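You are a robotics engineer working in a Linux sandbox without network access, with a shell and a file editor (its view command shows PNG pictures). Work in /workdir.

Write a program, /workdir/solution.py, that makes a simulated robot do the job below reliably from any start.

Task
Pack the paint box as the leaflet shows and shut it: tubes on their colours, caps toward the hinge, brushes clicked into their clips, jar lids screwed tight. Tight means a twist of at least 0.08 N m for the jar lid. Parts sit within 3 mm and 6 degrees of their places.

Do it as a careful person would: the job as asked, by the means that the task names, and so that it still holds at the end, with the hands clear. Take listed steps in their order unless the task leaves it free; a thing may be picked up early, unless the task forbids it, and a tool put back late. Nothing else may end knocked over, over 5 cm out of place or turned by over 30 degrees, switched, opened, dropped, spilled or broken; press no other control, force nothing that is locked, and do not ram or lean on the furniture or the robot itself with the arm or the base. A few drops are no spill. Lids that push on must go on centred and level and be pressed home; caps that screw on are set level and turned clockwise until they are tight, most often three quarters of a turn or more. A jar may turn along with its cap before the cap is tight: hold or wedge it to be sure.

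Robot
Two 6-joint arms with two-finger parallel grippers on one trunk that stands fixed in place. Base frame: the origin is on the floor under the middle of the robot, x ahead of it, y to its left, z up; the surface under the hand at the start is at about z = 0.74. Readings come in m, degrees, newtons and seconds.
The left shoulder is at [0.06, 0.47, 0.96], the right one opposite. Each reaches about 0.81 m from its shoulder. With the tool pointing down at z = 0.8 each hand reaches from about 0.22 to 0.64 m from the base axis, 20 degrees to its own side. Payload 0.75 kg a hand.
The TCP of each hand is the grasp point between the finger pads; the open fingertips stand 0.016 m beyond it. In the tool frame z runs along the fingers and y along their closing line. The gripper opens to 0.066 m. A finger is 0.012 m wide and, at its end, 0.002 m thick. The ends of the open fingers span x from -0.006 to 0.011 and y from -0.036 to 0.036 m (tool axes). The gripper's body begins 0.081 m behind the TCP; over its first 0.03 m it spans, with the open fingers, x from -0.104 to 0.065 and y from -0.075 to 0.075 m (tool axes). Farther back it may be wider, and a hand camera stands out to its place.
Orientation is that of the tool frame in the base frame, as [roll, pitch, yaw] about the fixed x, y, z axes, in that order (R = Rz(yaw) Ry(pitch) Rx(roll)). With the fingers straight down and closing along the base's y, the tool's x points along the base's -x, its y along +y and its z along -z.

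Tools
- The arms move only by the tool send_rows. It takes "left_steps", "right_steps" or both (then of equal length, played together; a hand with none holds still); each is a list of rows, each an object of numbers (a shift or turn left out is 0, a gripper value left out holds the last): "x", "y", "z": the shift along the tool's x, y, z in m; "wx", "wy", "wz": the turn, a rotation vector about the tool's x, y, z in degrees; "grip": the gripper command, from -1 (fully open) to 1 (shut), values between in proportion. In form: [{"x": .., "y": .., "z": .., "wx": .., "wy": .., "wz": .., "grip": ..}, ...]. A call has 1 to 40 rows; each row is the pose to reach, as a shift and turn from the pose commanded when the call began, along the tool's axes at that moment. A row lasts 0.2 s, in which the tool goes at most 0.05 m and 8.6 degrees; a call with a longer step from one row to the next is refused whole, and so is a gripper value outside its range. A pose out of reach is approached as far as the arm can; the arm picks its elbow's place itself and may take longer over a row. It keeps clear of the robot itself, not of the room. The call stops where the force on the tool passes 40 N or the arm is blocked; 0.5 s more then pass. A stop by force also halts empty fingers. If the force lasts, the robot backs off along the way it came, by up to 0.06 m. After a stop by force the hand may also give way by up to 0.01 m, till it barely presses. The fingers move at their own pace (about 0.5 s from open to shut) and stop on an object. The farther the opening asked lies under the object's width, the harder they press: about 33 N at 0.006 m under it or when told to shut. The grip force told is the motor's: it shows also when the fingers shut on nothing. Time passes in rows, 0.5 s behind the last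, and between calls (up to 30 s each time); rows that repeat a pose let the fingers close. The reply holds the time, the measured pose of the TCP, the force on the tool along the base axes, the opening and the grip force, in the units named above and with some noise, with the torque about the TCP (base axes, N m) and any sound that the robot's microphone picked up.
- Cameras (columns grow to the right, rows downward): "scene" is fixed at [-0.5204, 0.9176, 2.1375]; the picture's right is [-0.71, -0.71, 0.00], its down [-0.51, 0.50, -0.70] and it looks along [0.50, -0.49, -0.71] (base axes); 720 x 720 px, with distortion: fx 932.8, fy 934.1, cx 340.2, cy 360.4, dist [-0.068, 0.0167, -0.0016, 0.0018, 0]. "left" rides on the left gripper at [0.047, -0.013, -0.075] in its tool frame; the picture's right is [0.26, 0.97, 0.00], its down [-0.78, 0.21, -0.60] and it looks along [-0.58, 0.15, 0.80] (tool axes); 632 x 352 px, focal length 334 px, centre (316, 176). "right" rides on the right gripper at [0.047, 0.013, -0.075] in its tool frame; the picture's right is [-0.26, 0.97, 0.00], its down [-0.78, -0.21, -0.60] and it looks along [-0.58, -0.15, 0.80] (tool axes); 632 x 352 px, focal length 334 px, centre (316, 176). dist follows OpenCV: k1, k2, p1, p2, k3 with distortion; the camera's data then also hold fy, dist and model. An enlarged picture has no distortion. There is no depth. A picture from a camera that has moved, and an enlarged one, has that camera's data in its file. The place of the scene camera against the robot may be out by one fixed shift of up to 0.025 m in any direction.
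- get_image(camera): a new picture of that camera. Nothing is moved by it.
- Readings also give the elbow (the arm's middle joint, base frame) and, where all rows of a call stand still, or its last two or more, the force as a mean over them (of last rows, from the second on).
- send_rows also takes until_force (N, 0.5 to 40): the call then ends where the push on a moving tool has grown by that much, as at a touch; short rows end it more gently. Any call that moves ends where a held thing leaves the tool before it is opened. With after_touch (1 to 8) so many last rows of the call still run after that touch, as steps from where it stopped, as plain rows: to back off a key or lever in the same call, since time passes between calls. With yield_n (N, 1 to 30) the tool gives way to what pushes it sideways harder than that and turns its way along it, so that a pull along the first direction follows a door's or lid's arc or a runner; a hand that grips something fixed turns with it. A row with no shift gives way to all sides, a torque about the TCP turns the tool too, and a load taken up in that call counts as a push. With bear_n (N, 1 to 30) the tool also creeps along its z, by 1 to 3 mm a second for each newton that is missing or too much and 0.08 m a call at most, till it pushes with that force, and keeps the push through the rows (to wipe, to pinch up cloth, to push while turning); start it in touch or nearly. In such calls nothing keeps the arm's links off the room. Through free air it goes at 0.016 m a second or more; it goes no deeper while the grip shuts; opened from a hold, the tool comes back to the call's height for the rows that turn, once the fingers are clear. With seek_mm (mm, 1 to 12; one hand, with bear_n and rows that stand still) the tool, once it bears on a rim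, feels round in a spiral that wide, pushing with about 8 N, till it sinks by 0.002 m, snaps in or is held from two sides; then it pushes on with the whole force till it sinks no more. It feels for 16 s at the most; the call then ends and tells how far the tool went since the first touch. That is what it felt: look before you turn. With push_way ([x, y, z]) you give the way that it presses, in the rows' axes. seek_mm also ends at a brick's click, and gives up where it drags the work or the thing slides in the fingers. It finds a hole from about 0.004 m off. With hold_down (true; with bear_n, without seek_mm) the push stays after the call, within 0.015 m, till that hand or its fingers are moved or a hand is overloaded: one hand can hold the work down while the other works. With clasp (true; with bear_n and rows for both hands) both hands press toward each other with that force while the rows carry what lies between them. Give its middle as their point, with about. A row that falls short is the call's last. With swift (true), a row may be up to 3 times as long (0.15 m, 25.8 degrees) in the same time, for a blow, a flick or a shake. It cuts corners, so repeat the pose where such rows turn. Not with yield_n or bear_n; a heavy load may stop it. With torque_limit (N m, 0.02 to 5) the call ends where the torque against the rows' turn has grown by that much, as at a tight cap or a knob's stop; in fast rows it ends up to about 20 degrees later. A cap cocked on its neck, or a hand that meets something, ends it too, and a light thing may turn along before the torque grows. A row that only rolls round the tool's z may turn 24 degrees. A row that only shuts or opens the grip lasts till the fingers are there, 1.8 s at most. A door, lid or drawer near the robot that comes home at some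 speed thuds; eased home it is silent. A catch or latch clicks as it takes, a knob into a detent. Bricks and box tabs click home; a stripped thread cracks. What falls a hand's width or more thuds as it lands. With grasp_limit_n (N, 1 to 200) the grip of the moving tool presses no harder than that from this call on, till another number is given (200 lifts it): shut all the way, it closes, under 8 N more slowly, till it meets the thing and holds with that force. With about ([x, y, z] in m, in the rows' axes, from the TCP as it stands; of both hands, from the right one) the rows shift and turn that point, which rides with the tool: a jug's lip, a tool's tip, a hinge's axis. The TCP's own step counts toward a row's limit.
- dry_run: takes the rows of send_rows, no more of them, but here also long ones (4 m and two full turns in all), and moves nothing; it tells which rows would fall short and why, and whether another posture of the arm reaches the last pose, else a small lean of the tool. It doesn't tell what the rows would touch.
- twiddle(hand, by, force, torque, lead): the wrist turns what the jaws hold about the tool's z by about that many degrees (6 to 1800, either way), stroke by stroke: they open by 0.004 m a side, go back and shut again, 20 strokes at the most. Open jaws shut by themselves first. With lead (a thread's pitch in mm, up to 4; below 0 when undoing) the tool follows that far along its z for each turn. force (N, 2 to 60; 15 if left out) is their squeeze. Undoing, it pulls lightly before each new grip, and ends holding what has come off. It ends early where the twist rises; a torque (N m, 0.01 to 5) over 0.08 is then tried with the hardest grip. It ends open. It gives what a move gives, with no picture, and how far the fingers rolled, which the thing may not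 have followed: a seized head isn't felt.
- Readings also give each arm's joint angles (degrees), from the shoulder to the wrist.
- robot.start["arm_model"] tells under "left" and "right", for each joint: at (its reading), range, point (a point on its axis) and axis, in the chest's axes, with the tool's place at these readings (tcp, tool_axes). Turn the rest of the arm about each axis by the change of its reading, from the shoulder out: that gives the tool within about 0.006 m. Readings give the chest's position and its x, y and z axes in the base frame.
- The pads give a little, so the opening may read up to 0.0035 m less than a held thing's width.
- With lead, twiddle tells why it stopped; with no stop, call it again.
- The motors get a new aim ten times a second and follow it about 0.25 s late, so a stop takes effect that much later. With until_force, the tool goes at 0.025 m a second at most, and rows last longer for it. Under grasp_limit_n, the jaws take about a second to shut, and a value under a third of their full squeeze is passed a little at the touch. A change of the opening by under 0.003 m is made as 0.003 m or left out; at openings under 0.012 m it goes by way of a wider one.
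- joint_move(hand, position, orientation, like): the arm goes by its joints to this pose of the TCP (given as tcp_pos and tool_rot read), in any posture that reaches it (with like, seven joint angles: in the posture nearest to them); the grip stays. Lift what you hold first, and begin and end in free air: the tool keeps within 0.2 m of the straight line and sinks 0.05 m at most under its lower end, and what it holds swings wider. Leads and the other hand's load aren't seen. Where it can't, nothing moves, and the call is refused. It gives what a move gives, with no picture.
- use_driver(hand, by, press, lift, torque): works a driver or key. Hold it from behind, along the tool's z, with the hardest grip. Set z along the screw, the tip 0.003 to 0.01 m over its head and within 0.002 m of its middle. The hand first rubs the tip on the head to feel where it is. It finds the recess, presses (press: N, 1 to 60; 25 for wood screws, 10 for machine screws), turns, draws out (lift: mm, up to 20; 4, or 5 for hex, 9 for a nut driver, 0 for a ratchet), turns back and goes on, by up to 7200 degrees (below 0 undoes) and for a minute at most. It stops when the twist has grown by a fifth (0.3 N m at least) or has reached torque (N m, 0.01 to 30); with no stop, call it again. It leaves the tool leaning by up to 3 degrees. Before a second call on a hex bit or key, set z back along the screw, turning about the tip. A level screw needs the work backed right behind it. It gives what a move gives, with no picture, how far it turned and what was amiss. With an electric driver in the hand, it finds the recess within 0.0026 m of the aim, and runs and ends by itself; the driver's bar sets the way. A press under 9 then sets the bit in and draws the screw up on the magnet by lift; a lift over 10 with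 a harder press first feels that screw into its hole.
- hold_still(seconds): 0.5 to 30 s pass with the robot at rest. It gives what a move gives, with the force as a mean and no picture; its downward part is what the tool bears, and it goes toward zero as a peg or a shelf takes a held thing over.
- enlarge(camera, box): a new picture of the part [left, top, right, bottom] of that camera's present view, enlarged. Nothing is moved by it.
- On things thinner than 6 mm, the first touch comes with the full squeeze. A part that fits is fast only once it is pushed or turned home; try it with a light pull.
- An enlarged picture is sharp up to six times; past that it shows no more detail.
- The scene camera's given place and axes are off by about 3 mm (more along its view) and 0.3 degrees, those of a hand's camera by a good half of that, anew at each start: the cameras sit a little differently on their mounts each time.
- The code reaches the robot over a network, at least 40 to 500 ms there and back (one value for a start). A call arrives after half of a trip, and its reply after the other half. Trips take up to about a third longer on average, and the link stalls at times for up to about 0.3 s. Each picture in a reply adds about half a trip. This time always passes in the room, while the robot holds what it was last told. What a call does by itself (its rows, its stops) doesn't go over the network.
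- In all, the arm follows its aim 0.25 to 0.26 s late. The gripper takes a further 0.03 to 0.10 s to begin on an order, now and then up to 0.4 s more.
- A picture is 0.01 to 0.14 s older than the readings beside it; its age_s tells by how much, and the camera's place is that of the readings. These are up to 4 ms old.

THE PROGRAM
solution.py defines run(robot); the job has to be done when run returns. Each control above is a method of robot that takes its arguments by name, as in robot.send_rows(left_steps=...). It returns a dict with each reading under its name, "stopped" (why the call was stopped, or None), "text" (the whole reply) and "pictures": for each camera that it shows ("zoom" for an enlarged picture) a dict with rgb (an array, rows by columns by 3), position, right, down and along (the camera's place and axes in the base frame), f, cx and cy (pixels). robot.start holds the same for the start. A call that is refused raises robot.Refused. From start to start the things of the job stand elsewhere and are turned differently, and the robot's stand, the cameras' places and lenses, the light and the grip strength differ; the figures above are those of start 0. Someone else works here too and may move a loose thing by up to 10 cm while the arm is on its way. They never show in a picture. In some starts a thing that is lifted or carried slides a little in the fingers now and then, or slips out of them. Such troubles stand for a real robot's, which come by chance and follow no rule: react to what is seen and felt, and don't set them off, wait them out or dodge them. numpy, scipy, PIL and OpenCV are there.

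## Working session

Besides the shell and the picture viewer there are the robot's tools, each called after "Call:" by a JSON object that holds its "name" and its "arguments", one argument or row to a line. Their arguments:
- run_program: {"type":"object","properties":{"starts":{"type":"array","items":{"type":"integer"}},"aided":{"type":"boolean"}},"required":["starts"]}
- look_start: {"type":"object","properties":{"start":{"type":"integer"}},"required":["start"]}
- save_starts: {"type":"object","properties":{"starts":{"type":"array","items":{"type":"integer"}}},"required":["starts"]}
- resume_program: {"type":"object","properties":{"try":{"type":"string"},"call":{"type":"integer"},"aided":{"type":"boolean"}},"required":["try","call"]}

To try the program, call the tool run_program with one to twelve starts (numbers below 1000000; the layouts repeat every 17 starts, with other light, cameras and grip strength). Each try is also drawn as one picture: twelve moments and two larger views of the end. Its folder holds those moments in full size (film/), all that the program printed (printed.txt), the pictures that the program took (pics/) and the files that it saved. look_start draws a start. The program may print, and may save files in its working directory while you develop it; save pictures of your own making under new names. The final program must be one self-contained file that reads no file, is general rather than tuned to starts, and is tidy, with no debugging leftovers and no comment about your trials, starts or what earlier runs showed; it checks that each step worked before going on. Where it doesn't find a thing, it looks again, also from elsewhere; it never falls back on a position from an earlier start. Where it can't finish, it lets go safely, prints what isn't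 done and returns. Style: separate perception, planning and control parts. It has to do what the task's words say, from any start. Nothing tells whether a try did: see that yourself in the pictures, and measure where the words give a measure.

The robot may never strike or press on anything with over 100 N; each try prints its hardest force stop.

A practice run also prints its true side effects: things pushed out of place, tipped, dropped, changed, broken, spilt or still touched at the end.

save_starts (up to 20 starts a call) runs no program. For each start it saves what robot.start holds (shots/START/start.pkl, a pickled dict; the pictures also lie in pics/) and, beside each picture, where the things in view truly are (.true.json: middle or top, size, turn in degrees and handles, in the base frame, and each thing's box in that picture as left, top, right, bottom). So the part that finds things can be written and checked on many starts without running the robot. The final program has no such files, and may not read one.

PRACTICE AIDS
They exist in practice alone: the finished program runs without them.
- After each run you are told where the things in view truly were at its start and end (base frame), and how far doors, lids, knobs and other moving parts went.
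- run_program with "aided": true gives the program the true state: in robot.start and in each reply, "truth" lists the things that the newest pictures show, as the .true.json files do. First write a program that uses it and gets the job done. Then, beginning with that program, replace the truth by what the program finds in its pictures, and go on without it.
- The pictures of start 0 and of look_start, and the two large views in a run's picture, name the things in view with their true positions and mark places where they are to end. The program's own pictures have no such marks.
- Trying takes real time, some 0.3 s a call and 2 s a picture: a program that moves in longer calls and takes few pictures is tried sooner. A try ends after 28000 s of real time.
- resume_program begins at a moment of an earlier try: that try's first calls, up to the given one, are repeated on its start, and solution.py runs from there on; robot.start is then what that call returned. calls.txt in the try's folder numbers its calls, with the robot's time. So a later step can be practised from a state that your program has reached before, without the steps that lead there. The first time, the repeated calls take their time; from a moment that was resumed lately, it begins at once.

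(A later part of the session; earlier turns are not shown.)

```bash
cd /workdir && cat src/10_shapes.py src/25_things.py | head -c 29000
```

```text
# ======================================================================================
# Shapes. The box's own frame lies under its middle: x toward the jars, y toward the hinge.
# A part's own frame lies in its middle; a tube's cap is at +y, a brush's bristles are at +x.
# ======================================================================================

COLOURS = {
    "table": (99, 121, 147), "wood": (200, 168, 126), "floor": (155, 127, 94), "brass": (145, 102, 32),
    "brown": (85, 58, 42), "white": (195, 195, 195), "yellow": (198, 172, 48), "orange": (188, 106, 44),
    "red": (168, 56, 52), "purple": (99, 60, 144), "blue": (56, 80, 168), "green": (49, 118, 81),
    "black": (54, 56, 59), "metal": (145, 145, 145), "amber": (152, 94, 41), "cream": (229, 214, 155),
    "teal": (38, 74, 86), "bristle": (198, 180, 143), "paper": (222, 222, 222), "print": (190, 190, 190)}
TUBE_COLOURS = ("white", "yellow", "orange", "red", "purple", "blue", "green")
BRUSH_RADIUS = {"red": 3.5, "blue": 4.5, "black": 5.5}
SLOT_X = -125.0 + 33.0 * np.arange(7)
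TUBE_PLAY = (-2.4, 3.0)
RESTING_ROLLS = (0, 30, -30)
TIPPED = pose(0.4 * Z, turn(10.5 * X))
CLIP_X = (-67.0, 13.0)
CLIP_Y = 26.1 + 27.0 * np.arange(3)
POCKETS = ((117.0, -67.0, 17.6), (117.0, -14.0, 17.6), (117.0, 55.0, 25.6))
BOX_HALF = (148.0, 110.5)
FLOOR, DIVIDER_TOP, POCKET_TOP, RIM, REST_HEIGHT = 8.0, 17.0, 19.0, 36.0, 12.0
LID_TIGHT, THREAD_LENGTH, THREAD_PITCH = 41.8, 5.7, 3.0
HINGE = np.array([0.0, 111.3, RIM])
COVER_OPEN = 105.0
PAD = np.array([3.2, 0.0, 16.0])
WIDE = 66.0


@dataclass(eq=False)
class Piece:
    """A convex piece of a thing, of one colour."""
    corners: np.ndarray
    colour: str


class Shape:
    """Convex pieces with their faces and edges."""

    def __init__(self, pieces):
        self.pieces = pieces
        planes, self.first_plane, edges = [], [], []
        for piece in pieces:
            hull = ConvexHull(piece.corners)
            self.first_plane.append(sum(map(len, planes)))
            planes.append(np.unique(hull.equations.round(5), axis=0))
            for face, neighbours in enumerate(hull.neighbors):
                for corner, other in enumerate(neighbours):
                    normals = hull.equations[[face, other], :3]
                    if other > face and normals[0] @ normals[1] < 0.99999:
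                        edges.append(np.r_[piece.corners[np.delete(hull.simplices[face], corner)], normals])
        self.planes, self.edges = np.concatenate(planes).astype(np.float32), np.array(edges)
        self.piece_of_plane = np.repeat(np.arange(len(pieces)), [len(faces) for faces in planes])
        self.colours = np.array([list(COLOURS).index(piece.colour) for piece in pieces])
        self.corners = np.concatenate([piece.corners for piece in pieces])
        self.half = np.abs(self.corners).max(0)
        self.radius = norm(self.corners).max()
        self.bounds = np.array([(piece.corners.min(0), piece.corners.max(0)) for piece in pieces])

    def cast(self, eye, rays):
        """How far each ray goes till it meets the shape, with the colour and the normal there."""
        slope = rays.astype(np.float32) @ self.planes[:, :3].T + np.float32(1e-12)
        far = -(self.planes[:, :3] @ eye.astype(np.float32) + self.planes[:, 3]) / slope
        entries = np.where(slope < 0, far, -np.inf)
        enter = np.maximum.reduceat(entries, self.first_plane, axis=1)
        leave = np.minimum.reduceat(np.where(slope > 0, far, np.inf), self.first_plane, axis=1)
        enter[(enter > leave) | (enter < 0)] = np.inf
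        piece = enter.argmin(1)
        plane = np.where(self.piece_of_plane == piece[:, None], entries, -np.inf).argmax(1)
        return enter.min(1), self.colours[piece], self.planes[plane, :3]


def block(xs, ys, zs, colour):
    return Piece(np.array(list(itertools.product(xs, ys, zs)), float), colour)


def rounded_block(half_x, half_y, zs, bevels, colour):
    """A block with bevelled upright edges and a bevel below and above."""
    corners = []
    for z, way, bevel in zip(zs, (1, -1), bevels):
        for sx, sy in itertools.product((-1, 1), (-1, 1)):
            corners += [(sx * half_x, sy * (half_y - 2), z + way * bevel),
                        (sx * (half_x - 2), sy * half_y, z + way * bevel),
                        (sx * (half_x - 2), sy * (half_y - 2), z)]
    return Piece(np.array(corners), colour)


def round_piece(axis, sections, colour, count=20):
    """A piece through elliptic sections (place along the axis, half width, half height)."""
    angles = np.arange(count) * 2 * np.pi / count
    rings = [np.insert(np.c_[width * np.cos(angles), height * np.sin(angles)], axis, at, axis=1)
             for at, width, height in sections]
    return Piece(np.concatenate(rings), colour)


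def walls(x, y, half_x, half_y, thickness, zs):
    """Four walls round an opening."""
    outer_x, outer_y = half_x + thickness, half_y + thickness
    return [wall for s in (-1, 1) for wall in (
        block((x + s * half_x, x + s * outer_x), (y - outer_y, y + outer_y), zs, "wood"),
        block((x - outer_x, x + outer_x), (y + s * half_y, y + s * outer_y), zs, "wood"))]


def tube_shape(colour):
    return Shape([block((-13.3, 13.3), (-49, -44), (-0.8, 0.8), "metal"),
                  round_piece(1, ((-44, 13.3, 1.0), (-38.7, 12.6, 2.5)), "white"),
                  round_piece(1, ((-38.7, 12.6, 2.5), (-10, 9.8, 8.4)), colour),
                  round_piece(1, ((-10, 9.8, 8.4), (-1.3, 9.5, 9.5)), "white"),
                  round_piece(1, ((-1.3, 9.5, 9.5), (30, 9.5, 9.5)), colour),
                  round_piece(1, ((30, 9.5, 9.5), (35, 4.5, 4.5)), "metal"),
                  round_piece(1, ((36.5, 7, 7), (49, 6, 6)), colour),
                  block((-4.5, 4.5), (6, 28.5), (8, 9.6), "print")])


def brush_shape(colour):
    r = BRUSH_RADIUS[colour]
    return Shape([round_piece(0, ((-105, 0.55 * r, 0.55 * r), (-52.5, r, r), (52, r, r)), colour, 16),
                  round_piece(0, ((52, r, r), (82.3, 0.9 * r, 0.9 * r)), "metal", 16),
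                  round_piece(0, ((82.3, 0.85 * r, 0.85 * r), (104.3, 0.55 * r, 0.55 * r)), "bristle", 16)])


def cover_at(angle):
    """The pose of the box's lid in the box's frame."""
    return pose(HINGE, turn(-X * angle)) @ pose(-HINGE)


def moved_pieces(frame, pieces):
    return [Piece(apply(frame, piece.corners), piece.colour) for piece in pieces]


JAR = Shape([rounded_block(16.75, 16.75, (-17.8, 8), (1.8, 1.8), "amber"),
             round_piece(2, ((8, 13.8, 13.8), (16.7, 13.8, 13.8), (18, 12.5, 12.5)), "amber", 32),
             round_piece(2, ((17, 11.15, 11.15), (18.1, 11.15, 11.15)), "cream", 32),
             block((-17.2, 17.2), (-12.5, 12.5), (-11, 3), "print"),
             block((-12.5, 12.5), (-17.2, 17.2), (-11, 3), "print")])
TIN = Shape([rounded_block(16.6, 24.8, (-19, 11), (1.6, 0), "teal"),
             rounded_block(16.8, 25, (11, 19), (0, 1.6), "metal"),
             block((-9.1, 9.1), (-18.2, 18.2), (18, 19.2), "paper"), block((-6, 6), (-16, 16), (18, 19.3), "print")])
LID = Shape([round_piece(2, ((-5, 17, 17), (4.3, 17, 17), (5, 16.3, 16.3)), "black", 32)])
REST = Shape([block((x - 5, x + 5), (-55, 55), (0, 12), "white") for x in (-40, 40)]
             + [block((x - 5, x + 5), (y - 5, y + 5), (12, 19), "white")
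                for x in (-40, 40) for y in (-50, -16.7, 16.7, 50)] + [block((-35, 35), (-8, 8), (0, 4), "white")])
BOX_SOLID = (walls(0, 0, 140, 102.5, 8, (0, RIM))
             + [block((-140, 140), (-102.5, 102.5), (0, FLOOR), "floor"),
                block((-140, 89), (1.25, 6.25), (FLOOR, 22), "wood")]
             + [block((x + 15, x + 18), (-102.5, 1.25), (FLOOR, DIVIDER_TOP), "wood") for x in SLOT_X]
             + [wall for x, y, half in POCKETS for wall in walls(x, y, 17.6, half, 3, (FLOOR, POCKET_TOP))]
             + [block((x - 4, x + 4), (y - r - 2.3, y + r + 2.3), (FLOOR, 23 + r), "brass")
                for x in CLIP_X for y, r in zip(CLIP_Y, BRUSH_RADIUS.values())]
             + [block((-48, 48), (-132, -110.5), (14, 24), "brown")])
BOX = Shape(BOX_SOLID
            + [block((x - 10, x + 10), (-84.9, -19.9), (FLOOR, 8.35), c) for x, c in zip(SLOT_X, TUBE_COLOURS)]
            + [block((x - 11, x + 11), (1.25, 6.25), (22, 22.4), c) for x, c in zip(SLOT_X, TUBE_COLOURS)]
            + [block((-53, -1), (y - 5, y + 5), (FLOOR, 8.35), c) for y, c in zip(CLIP_Y, BRUSH_RADIUS)])
COVER = Shape(walls(0, 0, 140, 102.5, 8, (RIM, 56))
              + [block((-148, 148), (-110.5, 110.5), (54, 60), "wood"),
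                 block((-14, 14), (-122, -110.5), (44, 56), "brass")])
OPEN_BOX = Shape(BOX.pieces + moved_pieces(cover_at(COVER_OPEN), COVER.pieces))
BOX_HULL, COVER_HULL = (Shape([block((-148, 148), (-110.5, 110.5), zs, "wood")]) for zs in ((0, RIM), (RIM, 60)))
SHUT_BOX = Shape(BOX_SOLID[:4] + BOX_SOLID[-1:] + COVER.pieces)

# The straight outlines of a finger (outer edge, inner edge, tip) and the body behind them;
# y counts outward from the pad.
FINGER_LINES = np.array([[(8.44, 1.97, 16), (18.99, 24.38, -36)], [(-1.51, -0.05, 16), (-21.22, 5.32, -40)],
                         [(8.44, -0.04, 16.14), (-1.51, -0.04, 16.14)]])
FINGER_ROOT = np.array([(x, y, z) for y in (6, 38) for x, z in ((18, -38), (24, -42), (27, -50), (28, -66), (-34, -66))]
                       + [(-21, 6, -38), (-21, 24, -38)], float)


@functools.lru_cache(maxsize=200)
def hand_balls(opening):
    """Balls (x, y, z, radius) that cover the hand, with a margin that grows away from the tips."""
    balls = []
    for up in (0, 3, 6, 10, 14, 19, 25, 32, 40, 48, 56, 68, 80):
        xs = np.linspace(-1.5 - 0.352 * up, np.interp(up, (0, 52, 64), (8.4, 19, 30)), 3)
        for spread in (0.095 * up, np.interp(up, (0, 52, 62), (2, 24.4, 38))):
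            balls += [(x, s * (opening / 2 + spread), PAD[2] - up, 0.05 * up) for x in xs for s in (-1, 1)]
    balls += [(x, y, -89, 22) for x in (-20, 16) for y in (-61, -41, -20, 0, 20, 41, 61)]
    balls += [(50, y, -83, 22) for y in (-20, 0, 20)]
    balls += [(x, y, z, 24) for x in (-98, -76) for y in (-9, 9) for z in (-116, -130)]
    balls += [(-45, 0, -135, 28), (0, 0, -120, 40), (0, 0, -160, 40), (0, 0, -200, 40)]
    return np.array(balls, float)


def arm_balls(side, joints, hand):
    """The hand's balls and those of the forearm, in the base frame."""
    elbow, wrist, tool = arm_frames(side, joints)
    forearm = np.c_[wrist + np.outer(np.linspace(0.1, 1, 8), elbow - wrist), np.full(8, 40.0)]
    return np.r_[np.c_[apply(tool, hand[:, :3]), hand[:, 3]], forearm]


@dataclass(eq=False)
class Thing:
    """Something on the table. Its pose is None till it is found; doubt is how far off that pose may be."""
    kind: str
    colour: str
    shape: Shape
    height: float
    period: float
    steps: tuple
    pose: np.ndarray = None
    doubt: float = math.inf
    last: np.ndarray = None
    seat: np.ndarray = None
    in_box: np.ndarray = None
    placings: int = 0
    packed: bool = False
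    strokes: int = 0
    tight: bool = False

    def __str__(self):
        return f"{self.colour} {self.kind}" if self.kind in ("tube", "brush") else self.kind


def new_thing(kind, colour=None):
    """A thing with the height of its middle over what it lies on, its symmetry and its search steps."""
    if kind == "tube":
        return Thing(kind, colour, tube_shape(colour), 9.3, 360, (3.5, 5, 10))
    if kind == "brush":
        return Thing(kind, colour, brush_shape(colour), BRUSH_RADIUS[colour], 360, (7, 2.5, 3))
    return Thing(kind, *{"jar": ("amber", JAR, 18, 90, (4, 4, 15)), "tin": ("metal", TIN, 19, 180, (4, 4, 15)),
                         "lid": ("black", LID, 5, 1, (3, 3, 1)), "rest": ("white", REST, 0, 180, (5, 5, 6)),
                         "box": ("wood", OPEN_BOX, 0, 360, (12, 12, 8))}[kind])


SCATTER = (np.arange(1, 601)[:, None] * np.array([0.8191725, 0.6710436, 0.5497005])) % 1


def colour_scores(view, thing, frame, shifts, others):
    """How well the picture's colours fit the thing at each shift, and what share of it shows there."""
    shape, own = thing.shape, COLOUR[thing.colour]
    low, high = shape.corners.min(0), shape.corners.max(0)
    rim = np.array([1, 1, 0]) * max(6.0, 0.25 * shape.half[:2].min())
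    aims = apply(frame, low - rim + SCATTER[:600 if shape.radius > 80 else 300] * (high - low + 2 * rim))
    rays = unit(aims - view.eye)
    depth, colour, _, body = cast_into(view.eye, rays, [(shape, frame)])
    points = np.where(body[:, None] == 0, view.eye + rays * depth[:, None], aims)
    whole = ((body == 0) & (colour != COLOUR["print"])).sum()
    far, behind, _, _ = cast_into(view.eye, rays, others)
    keep = (colour != COLOUR["print"]) & (far > norm(points - view.eye) - 4)
    points, colour, behind, inside = points[keep], colour[keep], behind[keep], body[keep] == 0
    rows, columns = view.index(view.project(points.astype(np.float32) + shifts[:, None]))
    free = view.free[rows, columns]
    odds = view.likeness()[np.where(inside, colour, own), rows, columns] * free

    def mean(values, weights, doubt):
        return values @ weights / (free @ weights + doubt * weights.sum() + 1e-6)
    within = mean(odds, inside / np.sqrt(np.bincount(colour, minlength=len(COLOURS))[colour] + 4.0), 0.06)
    within *= np.clip(mean(odds, 1.0 * (inside & (colour == own)), 0.02) / 0.55, 0, 1)
    spill = mean(odds + 0.1 * free, 1.0 * (~inside & (behind != own)), 0)
    bare = 1 - mean(free - view.likeness()[COLOUR["table"], rows, columns] * free,
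                    1.0 * (~inside & (behind == COLOUR["table"])), 0.1)
    return within * (1.08 - 0.8 * spill) * np.clip(0.3 + 1.4 * bare, 0, 1), free @ (1.0 * inside) / max(whole, 1)


def colour_score(view, thing, frame, others):
    (score,), (share,) = colour_scores(view, thing, frame, np.zeros((1, 3)), others)
    return score, share


def match_colours(view, thing, frame, reach, others=(), finer=1.0):
    """The best pose within reach (x, y, turn) of the frame by colours alone, with its score."""
    best = (0.0, frame)
    axes = [np.arange(-(far // step), far // step + 1) * step for far, step in zip(reach, np.array(thing.steps) * finer)]
    for yaw in axes[2][np.abs(axes[2]) <= thing.period / 2]:
        turned = frame @ level_pose(0, 0, 0, yaw)
        shifts = (grid(*axes[:2]) @ turned[:3, :2].T).astype(np.float32)
        scores, shares = colour_scores(view, thing, turned, shifts, list(others))
        scores = scores * np.clip(0.3 + 1.2 * shares, 0, 1)
        if scores.max() > best[0]:
            best = (float(scores.max()), shifted(turned, shifts[scores.argmax()]))
    return best


def label_roll(view, frame):
    """How far a tube has rolled, by the side on which its label differs from the bare ring next to it;
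    None if the label doesn't show."""
    frame, angles = levelled(frame), np.arange(-64, 65, 4.0)
    normals = np.sin(np.radians(angles))[:, None, None] * X + np.cos(np.radians(angles))[:, None, None] * Z
    points = apply(frame, 9.5 * normals + np.outer(np.r_[1.5, 2.5, 3.5, 9:26], Y))
    facing = ((normals @ frame[:3, :3].T) * unit(view.eye - points)).sum(2) > 0.25
    shown = (view.shows(points) & facing).all(1)
    tints = tint_of(cv2.remap(view.rgb, view.project(points).astype(np.float32), None, cv2.INTER_LINEAR))
    marked = norm(tints[:, 3:] - tints[:, :3].mean(1, keepdims=True)).mean(1) * shown
    worth = ndimage.uniform_filter1d(marked, 9, mode="constant")
    if worth.max() < 0.12 or shown[np.abs(angles) <= 36].mean() < 0.85:
        return None
    return float(np.average(angles, weights=marked ** 2 * (np.abs(angles - angles[worth.argmax()]) <= 24)))


CELL = 4.0
CELLS = grid(np.arange(196, 840, CELL), np.arange(-720, 720, CELL)).reshape(161, 360, 2)


def at_level(places, height):
    return np.concatenate([places, np.full(places.shape[:-1] + (1,), height)], axis=-1)


def seeds_for(view, thing, cells, level, count, amid):
    """Up to so many places among the given cells that show the thing's colour best, amid another colour."""
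    rows, columns = view.index(view.project(at_level(CELLS, level + thing.shape.half[2] * 0.7)))
    free = view.free[rows, columns].astype(np.float32)
    odds, ground = view.likeness()[[COLOUR[thing.colour], COLOUR[amid]]][:, rows, columns] * free
    blur = (4 if thing.kind == "brush" else 8) / CELL
    worth = ndimage.gaussian_filter(odds * cells, blur, mode="constant")
    worth -= 0.8 * ndimage.gaussian_filter(odds, 4 * blur, mode="nearest")
    worth *= np.clip(3 * ndimage.gaussian_filter(ground, 7) / (ndimage.gaussian_filter(free, 7) + 0.01), 0, 1)
    seeds = []
    while len(seeds) < count and worth.max() > 0.12:
        seeds.append(CELLS[np.unravel_index(worth.argmax(), worth.shape)])
        worth[norm(CELLS - seeds[-1]) < min(60, thing.shape.radius * 1.2)] = 0
    return seeds


def search(view, thing, cells, level, others=(), count=4, amid="table"):
    """Likely poses of the thing with its middle at that level, the best first, with their scores."""
    found = []
    reach = np.maximum(thing.shape.half[:2] * 0.85, thing.steps[:2])
    for seed in seeds_for(view, thing, cells, level, count, amid):
        score, frame = match_colours(view, thing, level_pose(*seed, level, 0), (*reach, 180), others)
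        if score > 0.12:
            found.append(match_colours(view, thing, frame, 1.01 * np.array(thing.steps), others, 1 / 3))
    return sorted(found, key=lambda entry: -entry[0])


def footprint_distance(shape, frame, places):
    """How far places (x, y) lie outside the rectangle under a shape; negative inside."""
    corners = shape.corners @ (turn(-Z * yaw_of(frame)) @ frame[:3, :3]).T
    low, high = corners.min(0)[:2], corners.max(0)[:2]
    local = (places - frame[:2, 3]) @ turn(Z * yaw_of(frame))[:2, :2]
    beyond = np.maximum(low - local, local - high)
    return norm(np.maximum(beyond, 0)) + np.minimum(beyond.max(-1), 0)
```

```bash
cd /workdir && cat src/20_vision.py src/40_plan.py| head -c 29900
```

```text
# ======================================================================================
# Perception: pictures, and fitting shapes to them
# ======================================================================================

PALETTE = np.array(list(COLOURS.values()), float)
COLOUR = {name: index for index, name in enumerate(COLOURS)}
MOUNT = {side: pose((47.1, -12.4 * s, -75.2), turn(Z * (90 - 14.84 * s)) @ turn(X * -36.62))
         for side, s in zip(SIDES, (1, -1))}


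def tint_of(rgb):
    """Two numbers for the hue and strength of a colour, and one for its brightness."""
    return np.log(rgb + 14.0) @ np.array([[0.707, 0.408, 0.333], [-0.707, 0.408, 0.333], [0, -0.816, 0.333]], rgb.dtype)


def cast_into(eye, rays, bodies):
    """Depth, colour, normal and body (-1: the table) that each ray meets first; bodies are (shape, pose)."""
    depth = np.minimum((TABLE - eye[2]) / np.minimum(rays[:, 2], -1e-6), 1e5)
    colour, body, normal = np.full(len(rays), COLOUR["table"]), np.full(len(rays), -1), np.tile(Z, (len(rays), 1))
    for index, (shape, frame) in enumerate(bodies):
        near = np.flatnonzero(norm(np.cross(rays, frame[:3, 3] - eye)) < shape.radius)
        if len(near):
            far, paint, facing = shape.cast(apply(inverse(frame), eye), rays[near] @ frame[:3, :3])
            hit = far < depth[near]
            depth[near[hit]], colour[near[hit]], body[near[hit]] = far[hit], paint[hit], index
            normal[near[hit]] = facing[hit] @ frame[:3, :3].T
    return depth, colour, normal, body


def shaded(colour, normal):
    return PALETTE[colour] * (0.66 + 0.34 * np.clip(normal[:, 2:], 0, 1))


class View:
    """A picture with its camera's pose and a mask of the pixels that the robot doesn't hide."""

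    def __init__(self, picture, camera):
        self.rgb = np.asarray(picture["rgb"], np.float32)
        self.camera, self.focal = camera, float(picture["f"])
        self.centre = np.array([picture["cx"], picture["cy"]], float) - 0.5
        self.size = np.array(self.rgb.shape[1::-1])
        self.free = np.zeros(self.rgb.shape[:2], np.uint8)
        self.free[3:-3, 3:-3] = 1
        self.gain, self.odds = np.ones(3, np.float32), None
        self.side = self.tool = self.box = None

    @property
    def eye(self):
        return self.camera[:3, 3]

    def project(self, points):
        local = (points - self.eye) @ self.camera[:3, :3]
        return local[..., :2] / np.maximum(local[..., 2:], 3.0) * self.focal + self.centre

    def rays(self, pixels):
        return unit(np.c_[(pixels - self.centre) / self.focal, np.ones(len(pixels))] @ self.camera[:3, :3].T)

    def on_level(self, pixels, height):
        rays = self.rays(pixels)
        return self.eye + rays * ((height - self.eye[2]) / np.minimum(rays[:, 2:], -1e-3))

    def index(self, pixels):
        """Row and column of each pixel; those outside land on the masked border."""
        whole = np.clip(pixels + 0.5, 0, self.size - 1).astype(np.intp)
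        return whole[..., 1], whole[..., 0]

    def shows(self, points):
        return self.free[self.index(self.project(points))] > 0

    def hide_fingers(self, tool, opening):
        for points, s in itertools.product((FINGER_LINES.reshape(-1, 3), FINGER_ROOT), (1, -1)):
            if points is not FINGER_ROOT:
                points = np.r_[points, [(19, 5, -36), (-21, 24, -40)]]
            pixels = self.project(apply(tool, (points + Y * opening / 2) * (1, s, 1)))
            outline = cv2.convexHull(pixels.astype(np.int32))
            cv2.fillConvexPoly(self.free, outline, 0)
            cv2.polylines(self.free, [outline], True, 0, 7)

    def hide_balls(self, balls):
        depth = (balls[:, :3] - self.eye) @ self.camera[:3, 2]
        for pixel, radius, far in zip(self.project(balls[:, :3]), balls[:, 3], depth):
            if far > 60:
                cv2.circle(self.free, tuple(map(int, pixel)), int((radius + 12) * self.focal / far), 0, -1)

    def balance(self, world):
        """Takes out exposure and colour cast by the table and the wood in view."""
        pixels = grid(*(np.linspace(8, size - 8, 26) for size in self.size))
        pixels = pixels[self.free[self.index(pixels)] > 0]
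        rays = self.rays(pixels)
        depth, colour, normal, _ = cast_into(self.eye, rays, world.bodies())
        known = world.on_table(self.eye + rays * depth[:, None]) & (colour <= COLOUR["floor"])
        if known.sum() >= 12:
            ratios = np.log(shaded(colour, normal) / (self.rgb[self.index(pixels)] + 1))[known]
            brightness = ratios.mean(1, keepdims=True)
            cast = np.clip(np.median(ratios - brightness, axis=0), -0.25, 0.25)
            self.gain = np.exp(np.median(brightness) + cast).astype(np.float32)

    def likeness(self):
        """For each pixel and colour of the palette, how well they agree (0 to 1)."""
        if self.odds is None:
            tints = tint_of(cv2.GaussianBlur(self.rgb, (0, 0), 0.8) * self.gain)
            misfit = np.empty((len(PALETTE),) + self.free.shape, np.float32)
            for index, tint in enumerate(tint_of(PALETTE)):
                strength = norm(tint[:2])
                hue = unit(tint[:2] + 1e-6)
                axes = np.array([[*hue, 0], [-hue[1], hue[0], 0], [0, 0, 1]])
                spread = (0.08 + 0.17 * strength, 0.07 + 0.08 * strength, 0.45)
                misfit[index] = (((tints - tint.astype(np.float32)) @ (axes.T / spread).astype(np.float32)) ** 2).sum(2)
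            self.odds = np.exp(-0.25 * (misfit - np.minimum(misfit.min(0), 8)))
        return self.odds


@dataclass
class Outline:
    """Points on the edges of a shape that should show, in its own frame, and what to expect across them."""
    points: np.ndarray
    across: np.ndarray
    contrast: np.ndarray


def outline_of(view, shape, frame, others):
    start, end, first, second = shape.edges.transpose(1, 0, 2)
    sight = apply(inverse(frame), view.eye) - start
    front, back = (sight * first).sum(1) > 0, (sight * second).sum(1) > 0
    useful = (front != back) | (front & ((first * second).sum(1) < 0.5))
    start, end = start[useful], end[useful]
    marks = np.r_[0, np.cumsum(norm(end - start))]
    spacing = max(4 * norm(frame[:3, 3] - view.eye) / view.focal, marks[-1] / 5000)
    along = np.arange(spacing / 2, marks[-1], spacing)
    edge = np.searchsorted(marks, along) - 1
    tangent = unit(end - start)[edge]
    points = start[edge] + tangent * (along - marks[edge])[:, None]
    shown = np.flatnonzero(view.shows(apply(frame, points)))
    shown = shown[::len(shown) // 1500 + 1]
    points, tangent = points[shown], tangent[shown]

    bodies = [(shape, frame)] + others
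    sight = apply(frame, points) - view.eye
    pixels = view.project(apply(frame, points))
    run = view.project(apply(frame, points + 0.1 * tangent)) - pixels
    across = unit(run[:, ::-1] * (-1, 1))
    seen = cast_into(view.eye, unit(sight), bodies)[0] > norm(sight) - 1.0
    points, pixels, across = points[seen], pixels[seen], across[seen]
    sides = [cast_into(view.eye, view.rays(pixels + s * 1.2 * across), bodies) for s in (-1, 1)]
    before, after = (shaded(colour, normal) for _, colour, normal, _ in sides)
    contrast, grey = after - before, unit(after + before)
    telling = contrast - 0.65 * grey * (contrast * grey).sum(1, keepdims=True)
    good = ((norm(contrast) > 48) | (norm(telling) > 30)) & ((sides[0][3] == 0) | (sides[1][3] == 0))
    good &= (sides[0][1] != sides[1][1]) | (sides[0][1] == COLOUR["wood"])
    for _, colour, _, _ in sides:
        good &= ~np.isin(colour, (COLOUR["print"], COLOUR["brass"], COLOUR["brown"]))
    hue = (tint_of(after) - tint_of(before))[:, :2]
    hue = unit(hue) * (norm(hue) > 0.2)[:, None]
    return Outline(points[good], across[good], np.c_[unit(telling), hue][good])


def edge_profiles(view, pixels, across, contrast, reach):
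    """The strength of the expected edge at each half pixel across it, by its contrast in colour or, where a
    shadow upsets that, in hue alone. The robot's pixels count as none."""
    offsets = np.arange(-reach - 1.5, reach + 1.6, 0.5)
    line = pixels[:, None] + across[:, None] * offsets[:, None]
    side = (across[:, ::-1] * (-1, 1))[:, None]
    colours = sum(cv2.remap(view.rgb, (line + s * side).astype(np.float32), None, cv2.INTER_LINEAR,
                            borderMode=cv2.BORDER_REPLICATE) for s in (-1.2, 0, 1.2)) * view.gain / 3
    colours = np.concatenate([colours, 55 * tint_of(colours)[..., :2]], axis=2)
    slope = 2 * ndimage.gaussian_filter1d(colours, 1.6, axis=1, order=1, mode="nearest")
    matches = []
    for part, least in ((slice(0, 3), 0.45), (slice(3, 5), 0.8)):
        matching = (slope[..., part] * contrast[:, None, part]).sum(2)
        matches.append(matching * np.clip(matching / (norm(slope[..., part]) + 1e-6) / least, 0, 1))
    return offsets, np.maximum(*matches) * view.free[view.index(line)]


def strongest(offsets, profiles, reach):
    """Where each profile has its best peak, near ones preferred, and how strong that is."""
    inner = profiles[:, 1:-1]
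    peaks = (inner >= profiles[:, :-2]) & (inner > profiles[:, 2:])
    worth = np.sqrt(np.maximum(inner, 0)) * peaks * np.exp(-0.5 * (offsets[1:-1] / reach) ** 2)
    rows, best = np.arange(len(profiles)), worth.argmax(1) + 1
    before, peak, after = (profiles[rows, best + step] for step in (-1, 0, 1))
    finer = 0.25 * (before - after) / np.minimum(before - 2 * peak + after, -1e-6)
    return offsets[best] + np.clip(finer, -0.3, 0.3), peak * (worth.max(1) > 0)


def edge_rates(view, frame, points, across):
    """How many pixels each edge point goes across its edge for a unit of each of the six motions."""
    local = apply(inverse(view.camera) @ frame, points)
    push = np.c_[across, -(across * local[:, :2]).sum(1) / local[:, 2]] * view.focal / local[:, 2:]
    push = push @ view.camera[:3, :3].T @ frame[:3, :3]
    return np.c_[push, np.radians(np.cross(points, push))]


def firm_rates(view, frame, outline):
    """The edge rates, but an edge that runs almost along x or y tells nothing of the place along that axis."""
    rates = edge_rates(view, frame, outline.points, outline.across)
    rates[:, :2] *= np.abs(rates[:, :2]) > 0.13 * norm(rates[:, :3])[:, None]
    return rates


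@dataclass
class Fit:
    """A pose found in a picture, the share and number of edge points that support it, and its covariance."""
    pose: np.ndarray
    support: float = 0.0
    count: int = 0
    spread: np.ndarray = None


def best_shift(view, frame, outline, slack):
    """The shift along x and y and the turn about z, within the slack, that best lines the edges up."""
    rates = firm_rates(view, frame, outline)[:, [0, 1, 5]]
    typical = np.percentile(np.abs(rates), 97, axis=0) + 1e-6
    tries = grid(*(np.linspace(-far, far, 2 * int(min(far * rate / 1.5, most)) + 1) * (far * rate >= 1.5)
                   for far, rate, most in zip(slack, typical, (12, 12, 5))))
    pick = slice(None, None, len(rates) // 300 + 1)
    moves = tries @ rates[pick].T
    reach = min(math.ceil(np.abs(moves).max()), 70)
    pixels = view.project(apply(frame, outline.points[pick]))
    offsets, profiles = edge_profiles(view, pixels, outline.across[pick], outline.contrast[pick], reach)
    worth = ndimage.gaussian_filter1d(ndimage.maximum_filter1d(np.tanh(profiles / 12), 3, axis=1), 2, axis=1)
    columns = np.clip(np.round((moves - offsets[0]) * 2).astype(int), 0, len(offsets) - 1)
    scores = worth[np.arange(len(worth)), columns].mean(1) - 0.02 * ((tries / (np.array(slack) + 1e-6)) ** 2).sum(1)
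    x, y, yaw = tries[scores.argmax()]
    return frame @ level_pose(x, y, 0, yaw)


def spread_of(sigmas, axes=np.eye(3)):
    """The covariance of shifts along and turns about the given axes."""
    both = np.kron(np.eye(2), axes)
    return both @ np.diag(np.square(sigmas)) @ both.T


def fit_edges(view, shape, guess, spread, others=(), slack=None):
    """Fits a shape's edges. The spread is the covariance of the guess, in the shape's own axes."""
    frame, others, prior = guess, list(others), np.linalg.inv(spread)
    outline = outline_of(view, shape, frame, others)
    if slack is not None and len(outline.points) >= 8:
        frame = best_shift(view, frame, outline, slack)
    for reach, afresh in ((7, slack is not None), (4, False), (3, True), (2, False)):
        if afresh:
            outline = outline_of(view, shape, frame, others)
        if len(outline.points) < 8:
            return Fit(guess)
        pixels = view.project(apply(frame, outline.points))
        offsets, strength = strongest(*edge_profiles(view, pixels, outline.across, outline.contrast, reach), reach)
        found = pixels + outline.across * offsets[:, None]
        trust = np.clip((strength - 2) / 6, 0, 1) * min(1.0, 150 / len(pixels)) / 1.5
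        for _ in range(4):
            miss = ((found - view.project(apply(frame, outline.points))) * outline.across).sum(1)
            rates = firm_rates(view, frame, outline)
            weighted = rates.T * trust / (1 + (miss / (0.35 * reach)) ** 2)
            weight = weighted @ rates
            frame = frame @ motion(np.linalg.solve(weight + prior, weighted @ miss - prior @ six_of(inverse(guess) @ frame)))
    return Fit(frame, float(np.mean((np.abs(miss) < 1.6) & (strength > 3))), len(miss), np.linalg.inv(weight + prior))


def fit_mount(picture, side, opening):
    """The pose of a hand's camera in the tool frame, from the outlines of its fingers, and the share that agree."""
    view = View(picture, MOUNT[side])
    points, ways = [], []
    for s, ((start, end), span) in itertools.product((1, -1), zip(FINGER_LINES, ((0.06, 0.42), (0.05, 0.7), (0.25, 0.75)))):
        shares = np.linspace(*span, 20 if span[0] < 0.2 else 8)[:, None]
        points.append((start + shares * (end - start) + Y * opening / 2) * (1, s, 1))
        run = np.diff(view.project(points[-1][[0, -1]]), axis=0)[0]
        way = unit(run[::-1] * (-1, 1))
        inside = view.project(np.array([0, s * (opening / 2 + 7), -8]))
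        ways.append(np.tile(way * np.sign(way @ (view.project(points[-1][0]) - inside)), (len(shares), 1)))
    points, ways, frame = np.concatenate(points), np.concatenate(ways), np.eye(4)
    view.rgb = np.minimum(view.rgb, 130)
    for reach in (24, 16, 9, 5, 3):
        pixels = view.project(apply(frame, points))
        offsets, profiles = edge_profiles(view, pixels, ways, np.tile((0.577, 0.577, 0.577, 0, 0), (len(points), 1)), reach)
        behind = view.rgb[view.index(pixels[:, None] + ways[:, None] * (offsets[:, None] - 4))].mean(2)
        offsets, strength = strongest(offsets, profiles * (behind < 85), reach)
        found = pixels + ways * offsets[:, None]
        for _ in range(5):
            miss = ((found - view.project(apply(frame, points))) * ways).sum(1)
            rates = edge_rates(view, frame, points, ways)[:, :3]
            weighted = rates.T * (strength > 4) / (1 + (miss / (0.2 * reach)) ** 2)
            frame = shifted(frame, np.linalg.solve(weighted @ rates + 0.3 * np.eye(3), weighted @ miss - 0.3 * frame[:3, 3]))
    return inverse(frame) @ MOUNT[side], float(np.mean((np.abs(miss) < 0.8) & (strength > 4)))

# ======================================================================================
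# Planning
# ======================================================================================

TALL = 240.0


class Solids:
    """Blocks that the arm has to keep clear of."""

    def __init__(self):
        self.axes, self.middles, self.halves = np.zeros((0, 3, 3)), np.zeros((0, 3)), np.zeros((0, 3))

    def add(self, frame, bounds):
        bounds = np.asarray(bounds, float).reshape(-1, 2, 3)
        self.axes = np.r_[self.axes, np.tile(frame[:3, :3], (len(bounds), 1, 1))]
        self.middles = np.r_[self.middles, apply(frame, bounds.mean(1))]
        self.halves = np.r_[self.halves, (bounds[:, 1] - bounds[:, 0]) / 2]
        return self

    def distances(self, points, which):
        beyond = np.abs((points[None] - self.middles[which, None]) @ self.axes[which]) - self.halves[which, None]
        return norm(np.maximum(beyond, 0)) + np.minimum(beyond.max(2), 0)

    def clearance(self, balls, enough=30.0):
        """The least distance from the balls to any block, up to what is enough."""
        probes = balls[::9]
        reach = (norm(balls[:, None, :3] - probes[:, :3]) + balls[:, 3:]).min(1).max() if len(self.axes) > 12 else 1e9
        near = self.distances(probes[:, :3], slice(None)).min(1) < reach + enough
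        return float((self.distances(balls[:, :3], near) - balls[:, 3]).min(initial=enough))


def solids_of(world, *skipped, detailed=False):
    """The room, the known things, and tall blocks wherever the table isn't known to be bare."""
    table, stand = ((-500, -1200, 0), (1500, 1200, TABLE)), ((-500, -700, 0), (165, 700, TABLE + 40))
    beyond = [((-500, low, 0), (1500, low + 400, 2000)) for low in (-1180, 800)]
    solids = Solids().add(np.eye(4), [table, stand, ((world.edge + 690, -900, 0), (1500, 900, 2000))] + beyond)
    for shape, frame in world.bodies(*skipped):
        whole = (shape.bounds[:, 0].min(0), shape.bounds[:, 1].max(0))
        solids.add(frame, shape.bounds[:len(BOX_SOLID)] if detailed or shape is COVER else whole)
    tiles = world.clutter[:160].reshape(32, 5, 72, 5).mean((1, 3)) > 0.3
    for row, filled in enumerate(tiles):
        for first, last in np.flatnonzero(np.diff(np.r_[0, filled, 0])).reshape(-1, 2):
            low, high = CELLS[5 * row, 5 * first] - 2, CELLS[5 * row + 4, 5 * last - 1] + 2
            solids.add(np.eye(4), ((*low, TABLE), (*high, TABLE + TALL)))
    return solids


def with_load(hand, thing, held):
    """The hand's balls together with points all over the thing that it holds."""
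    points = grid(*(np.linspace(-half, half, max(2, int(half / 7))) for half in thing.shape.half))
    return np.r_[hand, np.c_[apply(held, points), np.zeros(len(points))]]


def joint_cost(start, end):
    return norm((end - start) * (1, 1, 1, 0.3, 0.3, 0.12))


def places_round(side, joints):
    """Joints that have the tool raised, drawn toward the shoulder, moved aside or backed along its axis."""
    tool = tool_at(side, joints)
    back = unit((SHOULDER[side] - tool[:3, 3]) * (1, 1, 0))
    shifts = grid((0, 40, 90, 150, 220, 290), (0, 60, 130, 210, 300), (0, -70, 70))[1:] @ (Z, back, np.cross(Z, back))
    tools = [shifted(tool, shift) for shift in np.r_[shifts, np.outer((-40, -90), tool[:3, 2])]]
    places = (joints_at(side, each) for each in tools if each[0, 3] > min(255, tool[0, 3] - 1))
    return [place for place in places if joint_room(place) > -2 and np.abs(place - joints).max() < 100]


def route(side, start, end, hand, solids):
    """Joint waypoints from start to end that keep clear of the solids, by a wide margin if there is room."""
    def room(joints):
        return solids.clearance(arm_balls(side, joints, hand))

    ends = [(tool_at(side, joints)[:3, 3], room(joints)) for joints in (start, end)]
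    places = np.array([start, end] + places_round(side, start) + places_round(side, end))
    for wanted, share, growth in ((22, 0.75, 0.15), (10, 0.4, 0.05)):
        def is_free(joints):
            place = tool_at(side, joints)[:3, 3]
            margins = (min(share * left, left - 1) + growth * norm(place - spot) for spot, left in ends)
            return room(joints) >= min(wanted, *margins)
        way = shortest_way(places, is_free)
        if way:
            return way
    raise Trouble("the arm has no free way")


def shortest_way(places, is_free):
    """The shortest way from the first of these joints to the second; a stretch is checked only once it is wanted."""
    def passable(first, second):
        count = max(1, math.ceil(np.abs((second - first) / (1.6, 1.6, 1.6, 4, 4, 8)).max()))
        return all(is_free(first + (second - first) * k / count) for k in sorted(range(1, count), key=lambda k: -(k & -k)))

    usable = functools.cache(lambda index: index < 2 or is_free(places[index]))
    left, waiting, reached = joint_cost(places, places[1]), [(0.0, 0.0, (0,))], set()
    for _ in range(6000):
        if not waiting:
            break
        _, cost, way = heapq.heappop(waiting)
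        if way[-1] in reached or not usable(way[-1]) or (len(way) > 1 and not passable(*places[list(way[-2:])])):
            continue
        if way[-1] == 1:
            return list(places[list(way[1:])])
        reached.add(way[-1])
        for index, more in enumerate(cost + 6 + joint_cost(places[way[-1]], places)):
            if index not in reached:
                heapq.heappush(waiting, (more + 1.3 * left[index], more, way + (index,)))
    return None


def viewpoint(side, mask, points, distance, now, world, solids, used=()):
    """A tool pose from which a hand's camera sees the points well, with its merit; (None, -inf) if there is none."""
    middle, hand = points.mean(0), hand_balls(WIDE)
    view, mount = copy.copy(mask), mask.camera
    sight = unit(np.array([0.0, -0.25, 1.0]))
    aim = pose(rotation=turn(unit(np.cross(sight, Z)) * angle_between(sight, Z)))
    home = math.degrees(math.atan2(*(SHOULDER[side] - middle)[1::-1]))
    slants = [(0, 0)] + [(tilt, home + off) for tilt in (15, 30, 45) for off in (-100, -50, 0, 50, 100)]
    cover, options = [(COVER, world.box.pose @ cover_at(world.cover))], []
    for (tilt, heading), roll, far in itertools.product(slants, range(0, 360, 30), (distance, 0.85 * distance)):
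        axes = turn(Z * heading) @ turn(Y * tilt) @ turn(Z * roll) @ DOWN
        view.camera = pose(middle - axes[:, 2] * far, axes) @ aim
        tool = view.camera @ inverse(mount)
        joints = joints_at(side, tool)
        if joint_room(joints) < 4:
            continue
        shown = view.shows(points) & (cast_into(view.eye, unit(points - view.eye), cover)[3] < 0)
        merit = shown.mean() - 0.12 * (tilt / 45) ** 2 - 0.0012 * joint_cost(now, joints)
        merit -= sum(0.5 * math.exp(-(joint_cost(other, joints) + 0.2 * abs(other[5] - joints[5])) / 35) for other in used)
        options.append((merit, tool, joints))
    for merit, tool, joints in sorted(options, key=lambda option: -option[0]):
        if solids.clearance(arm_balls(side, joints, hand)) >= 25:
            return tool, merit
    return None, -math.inf
```

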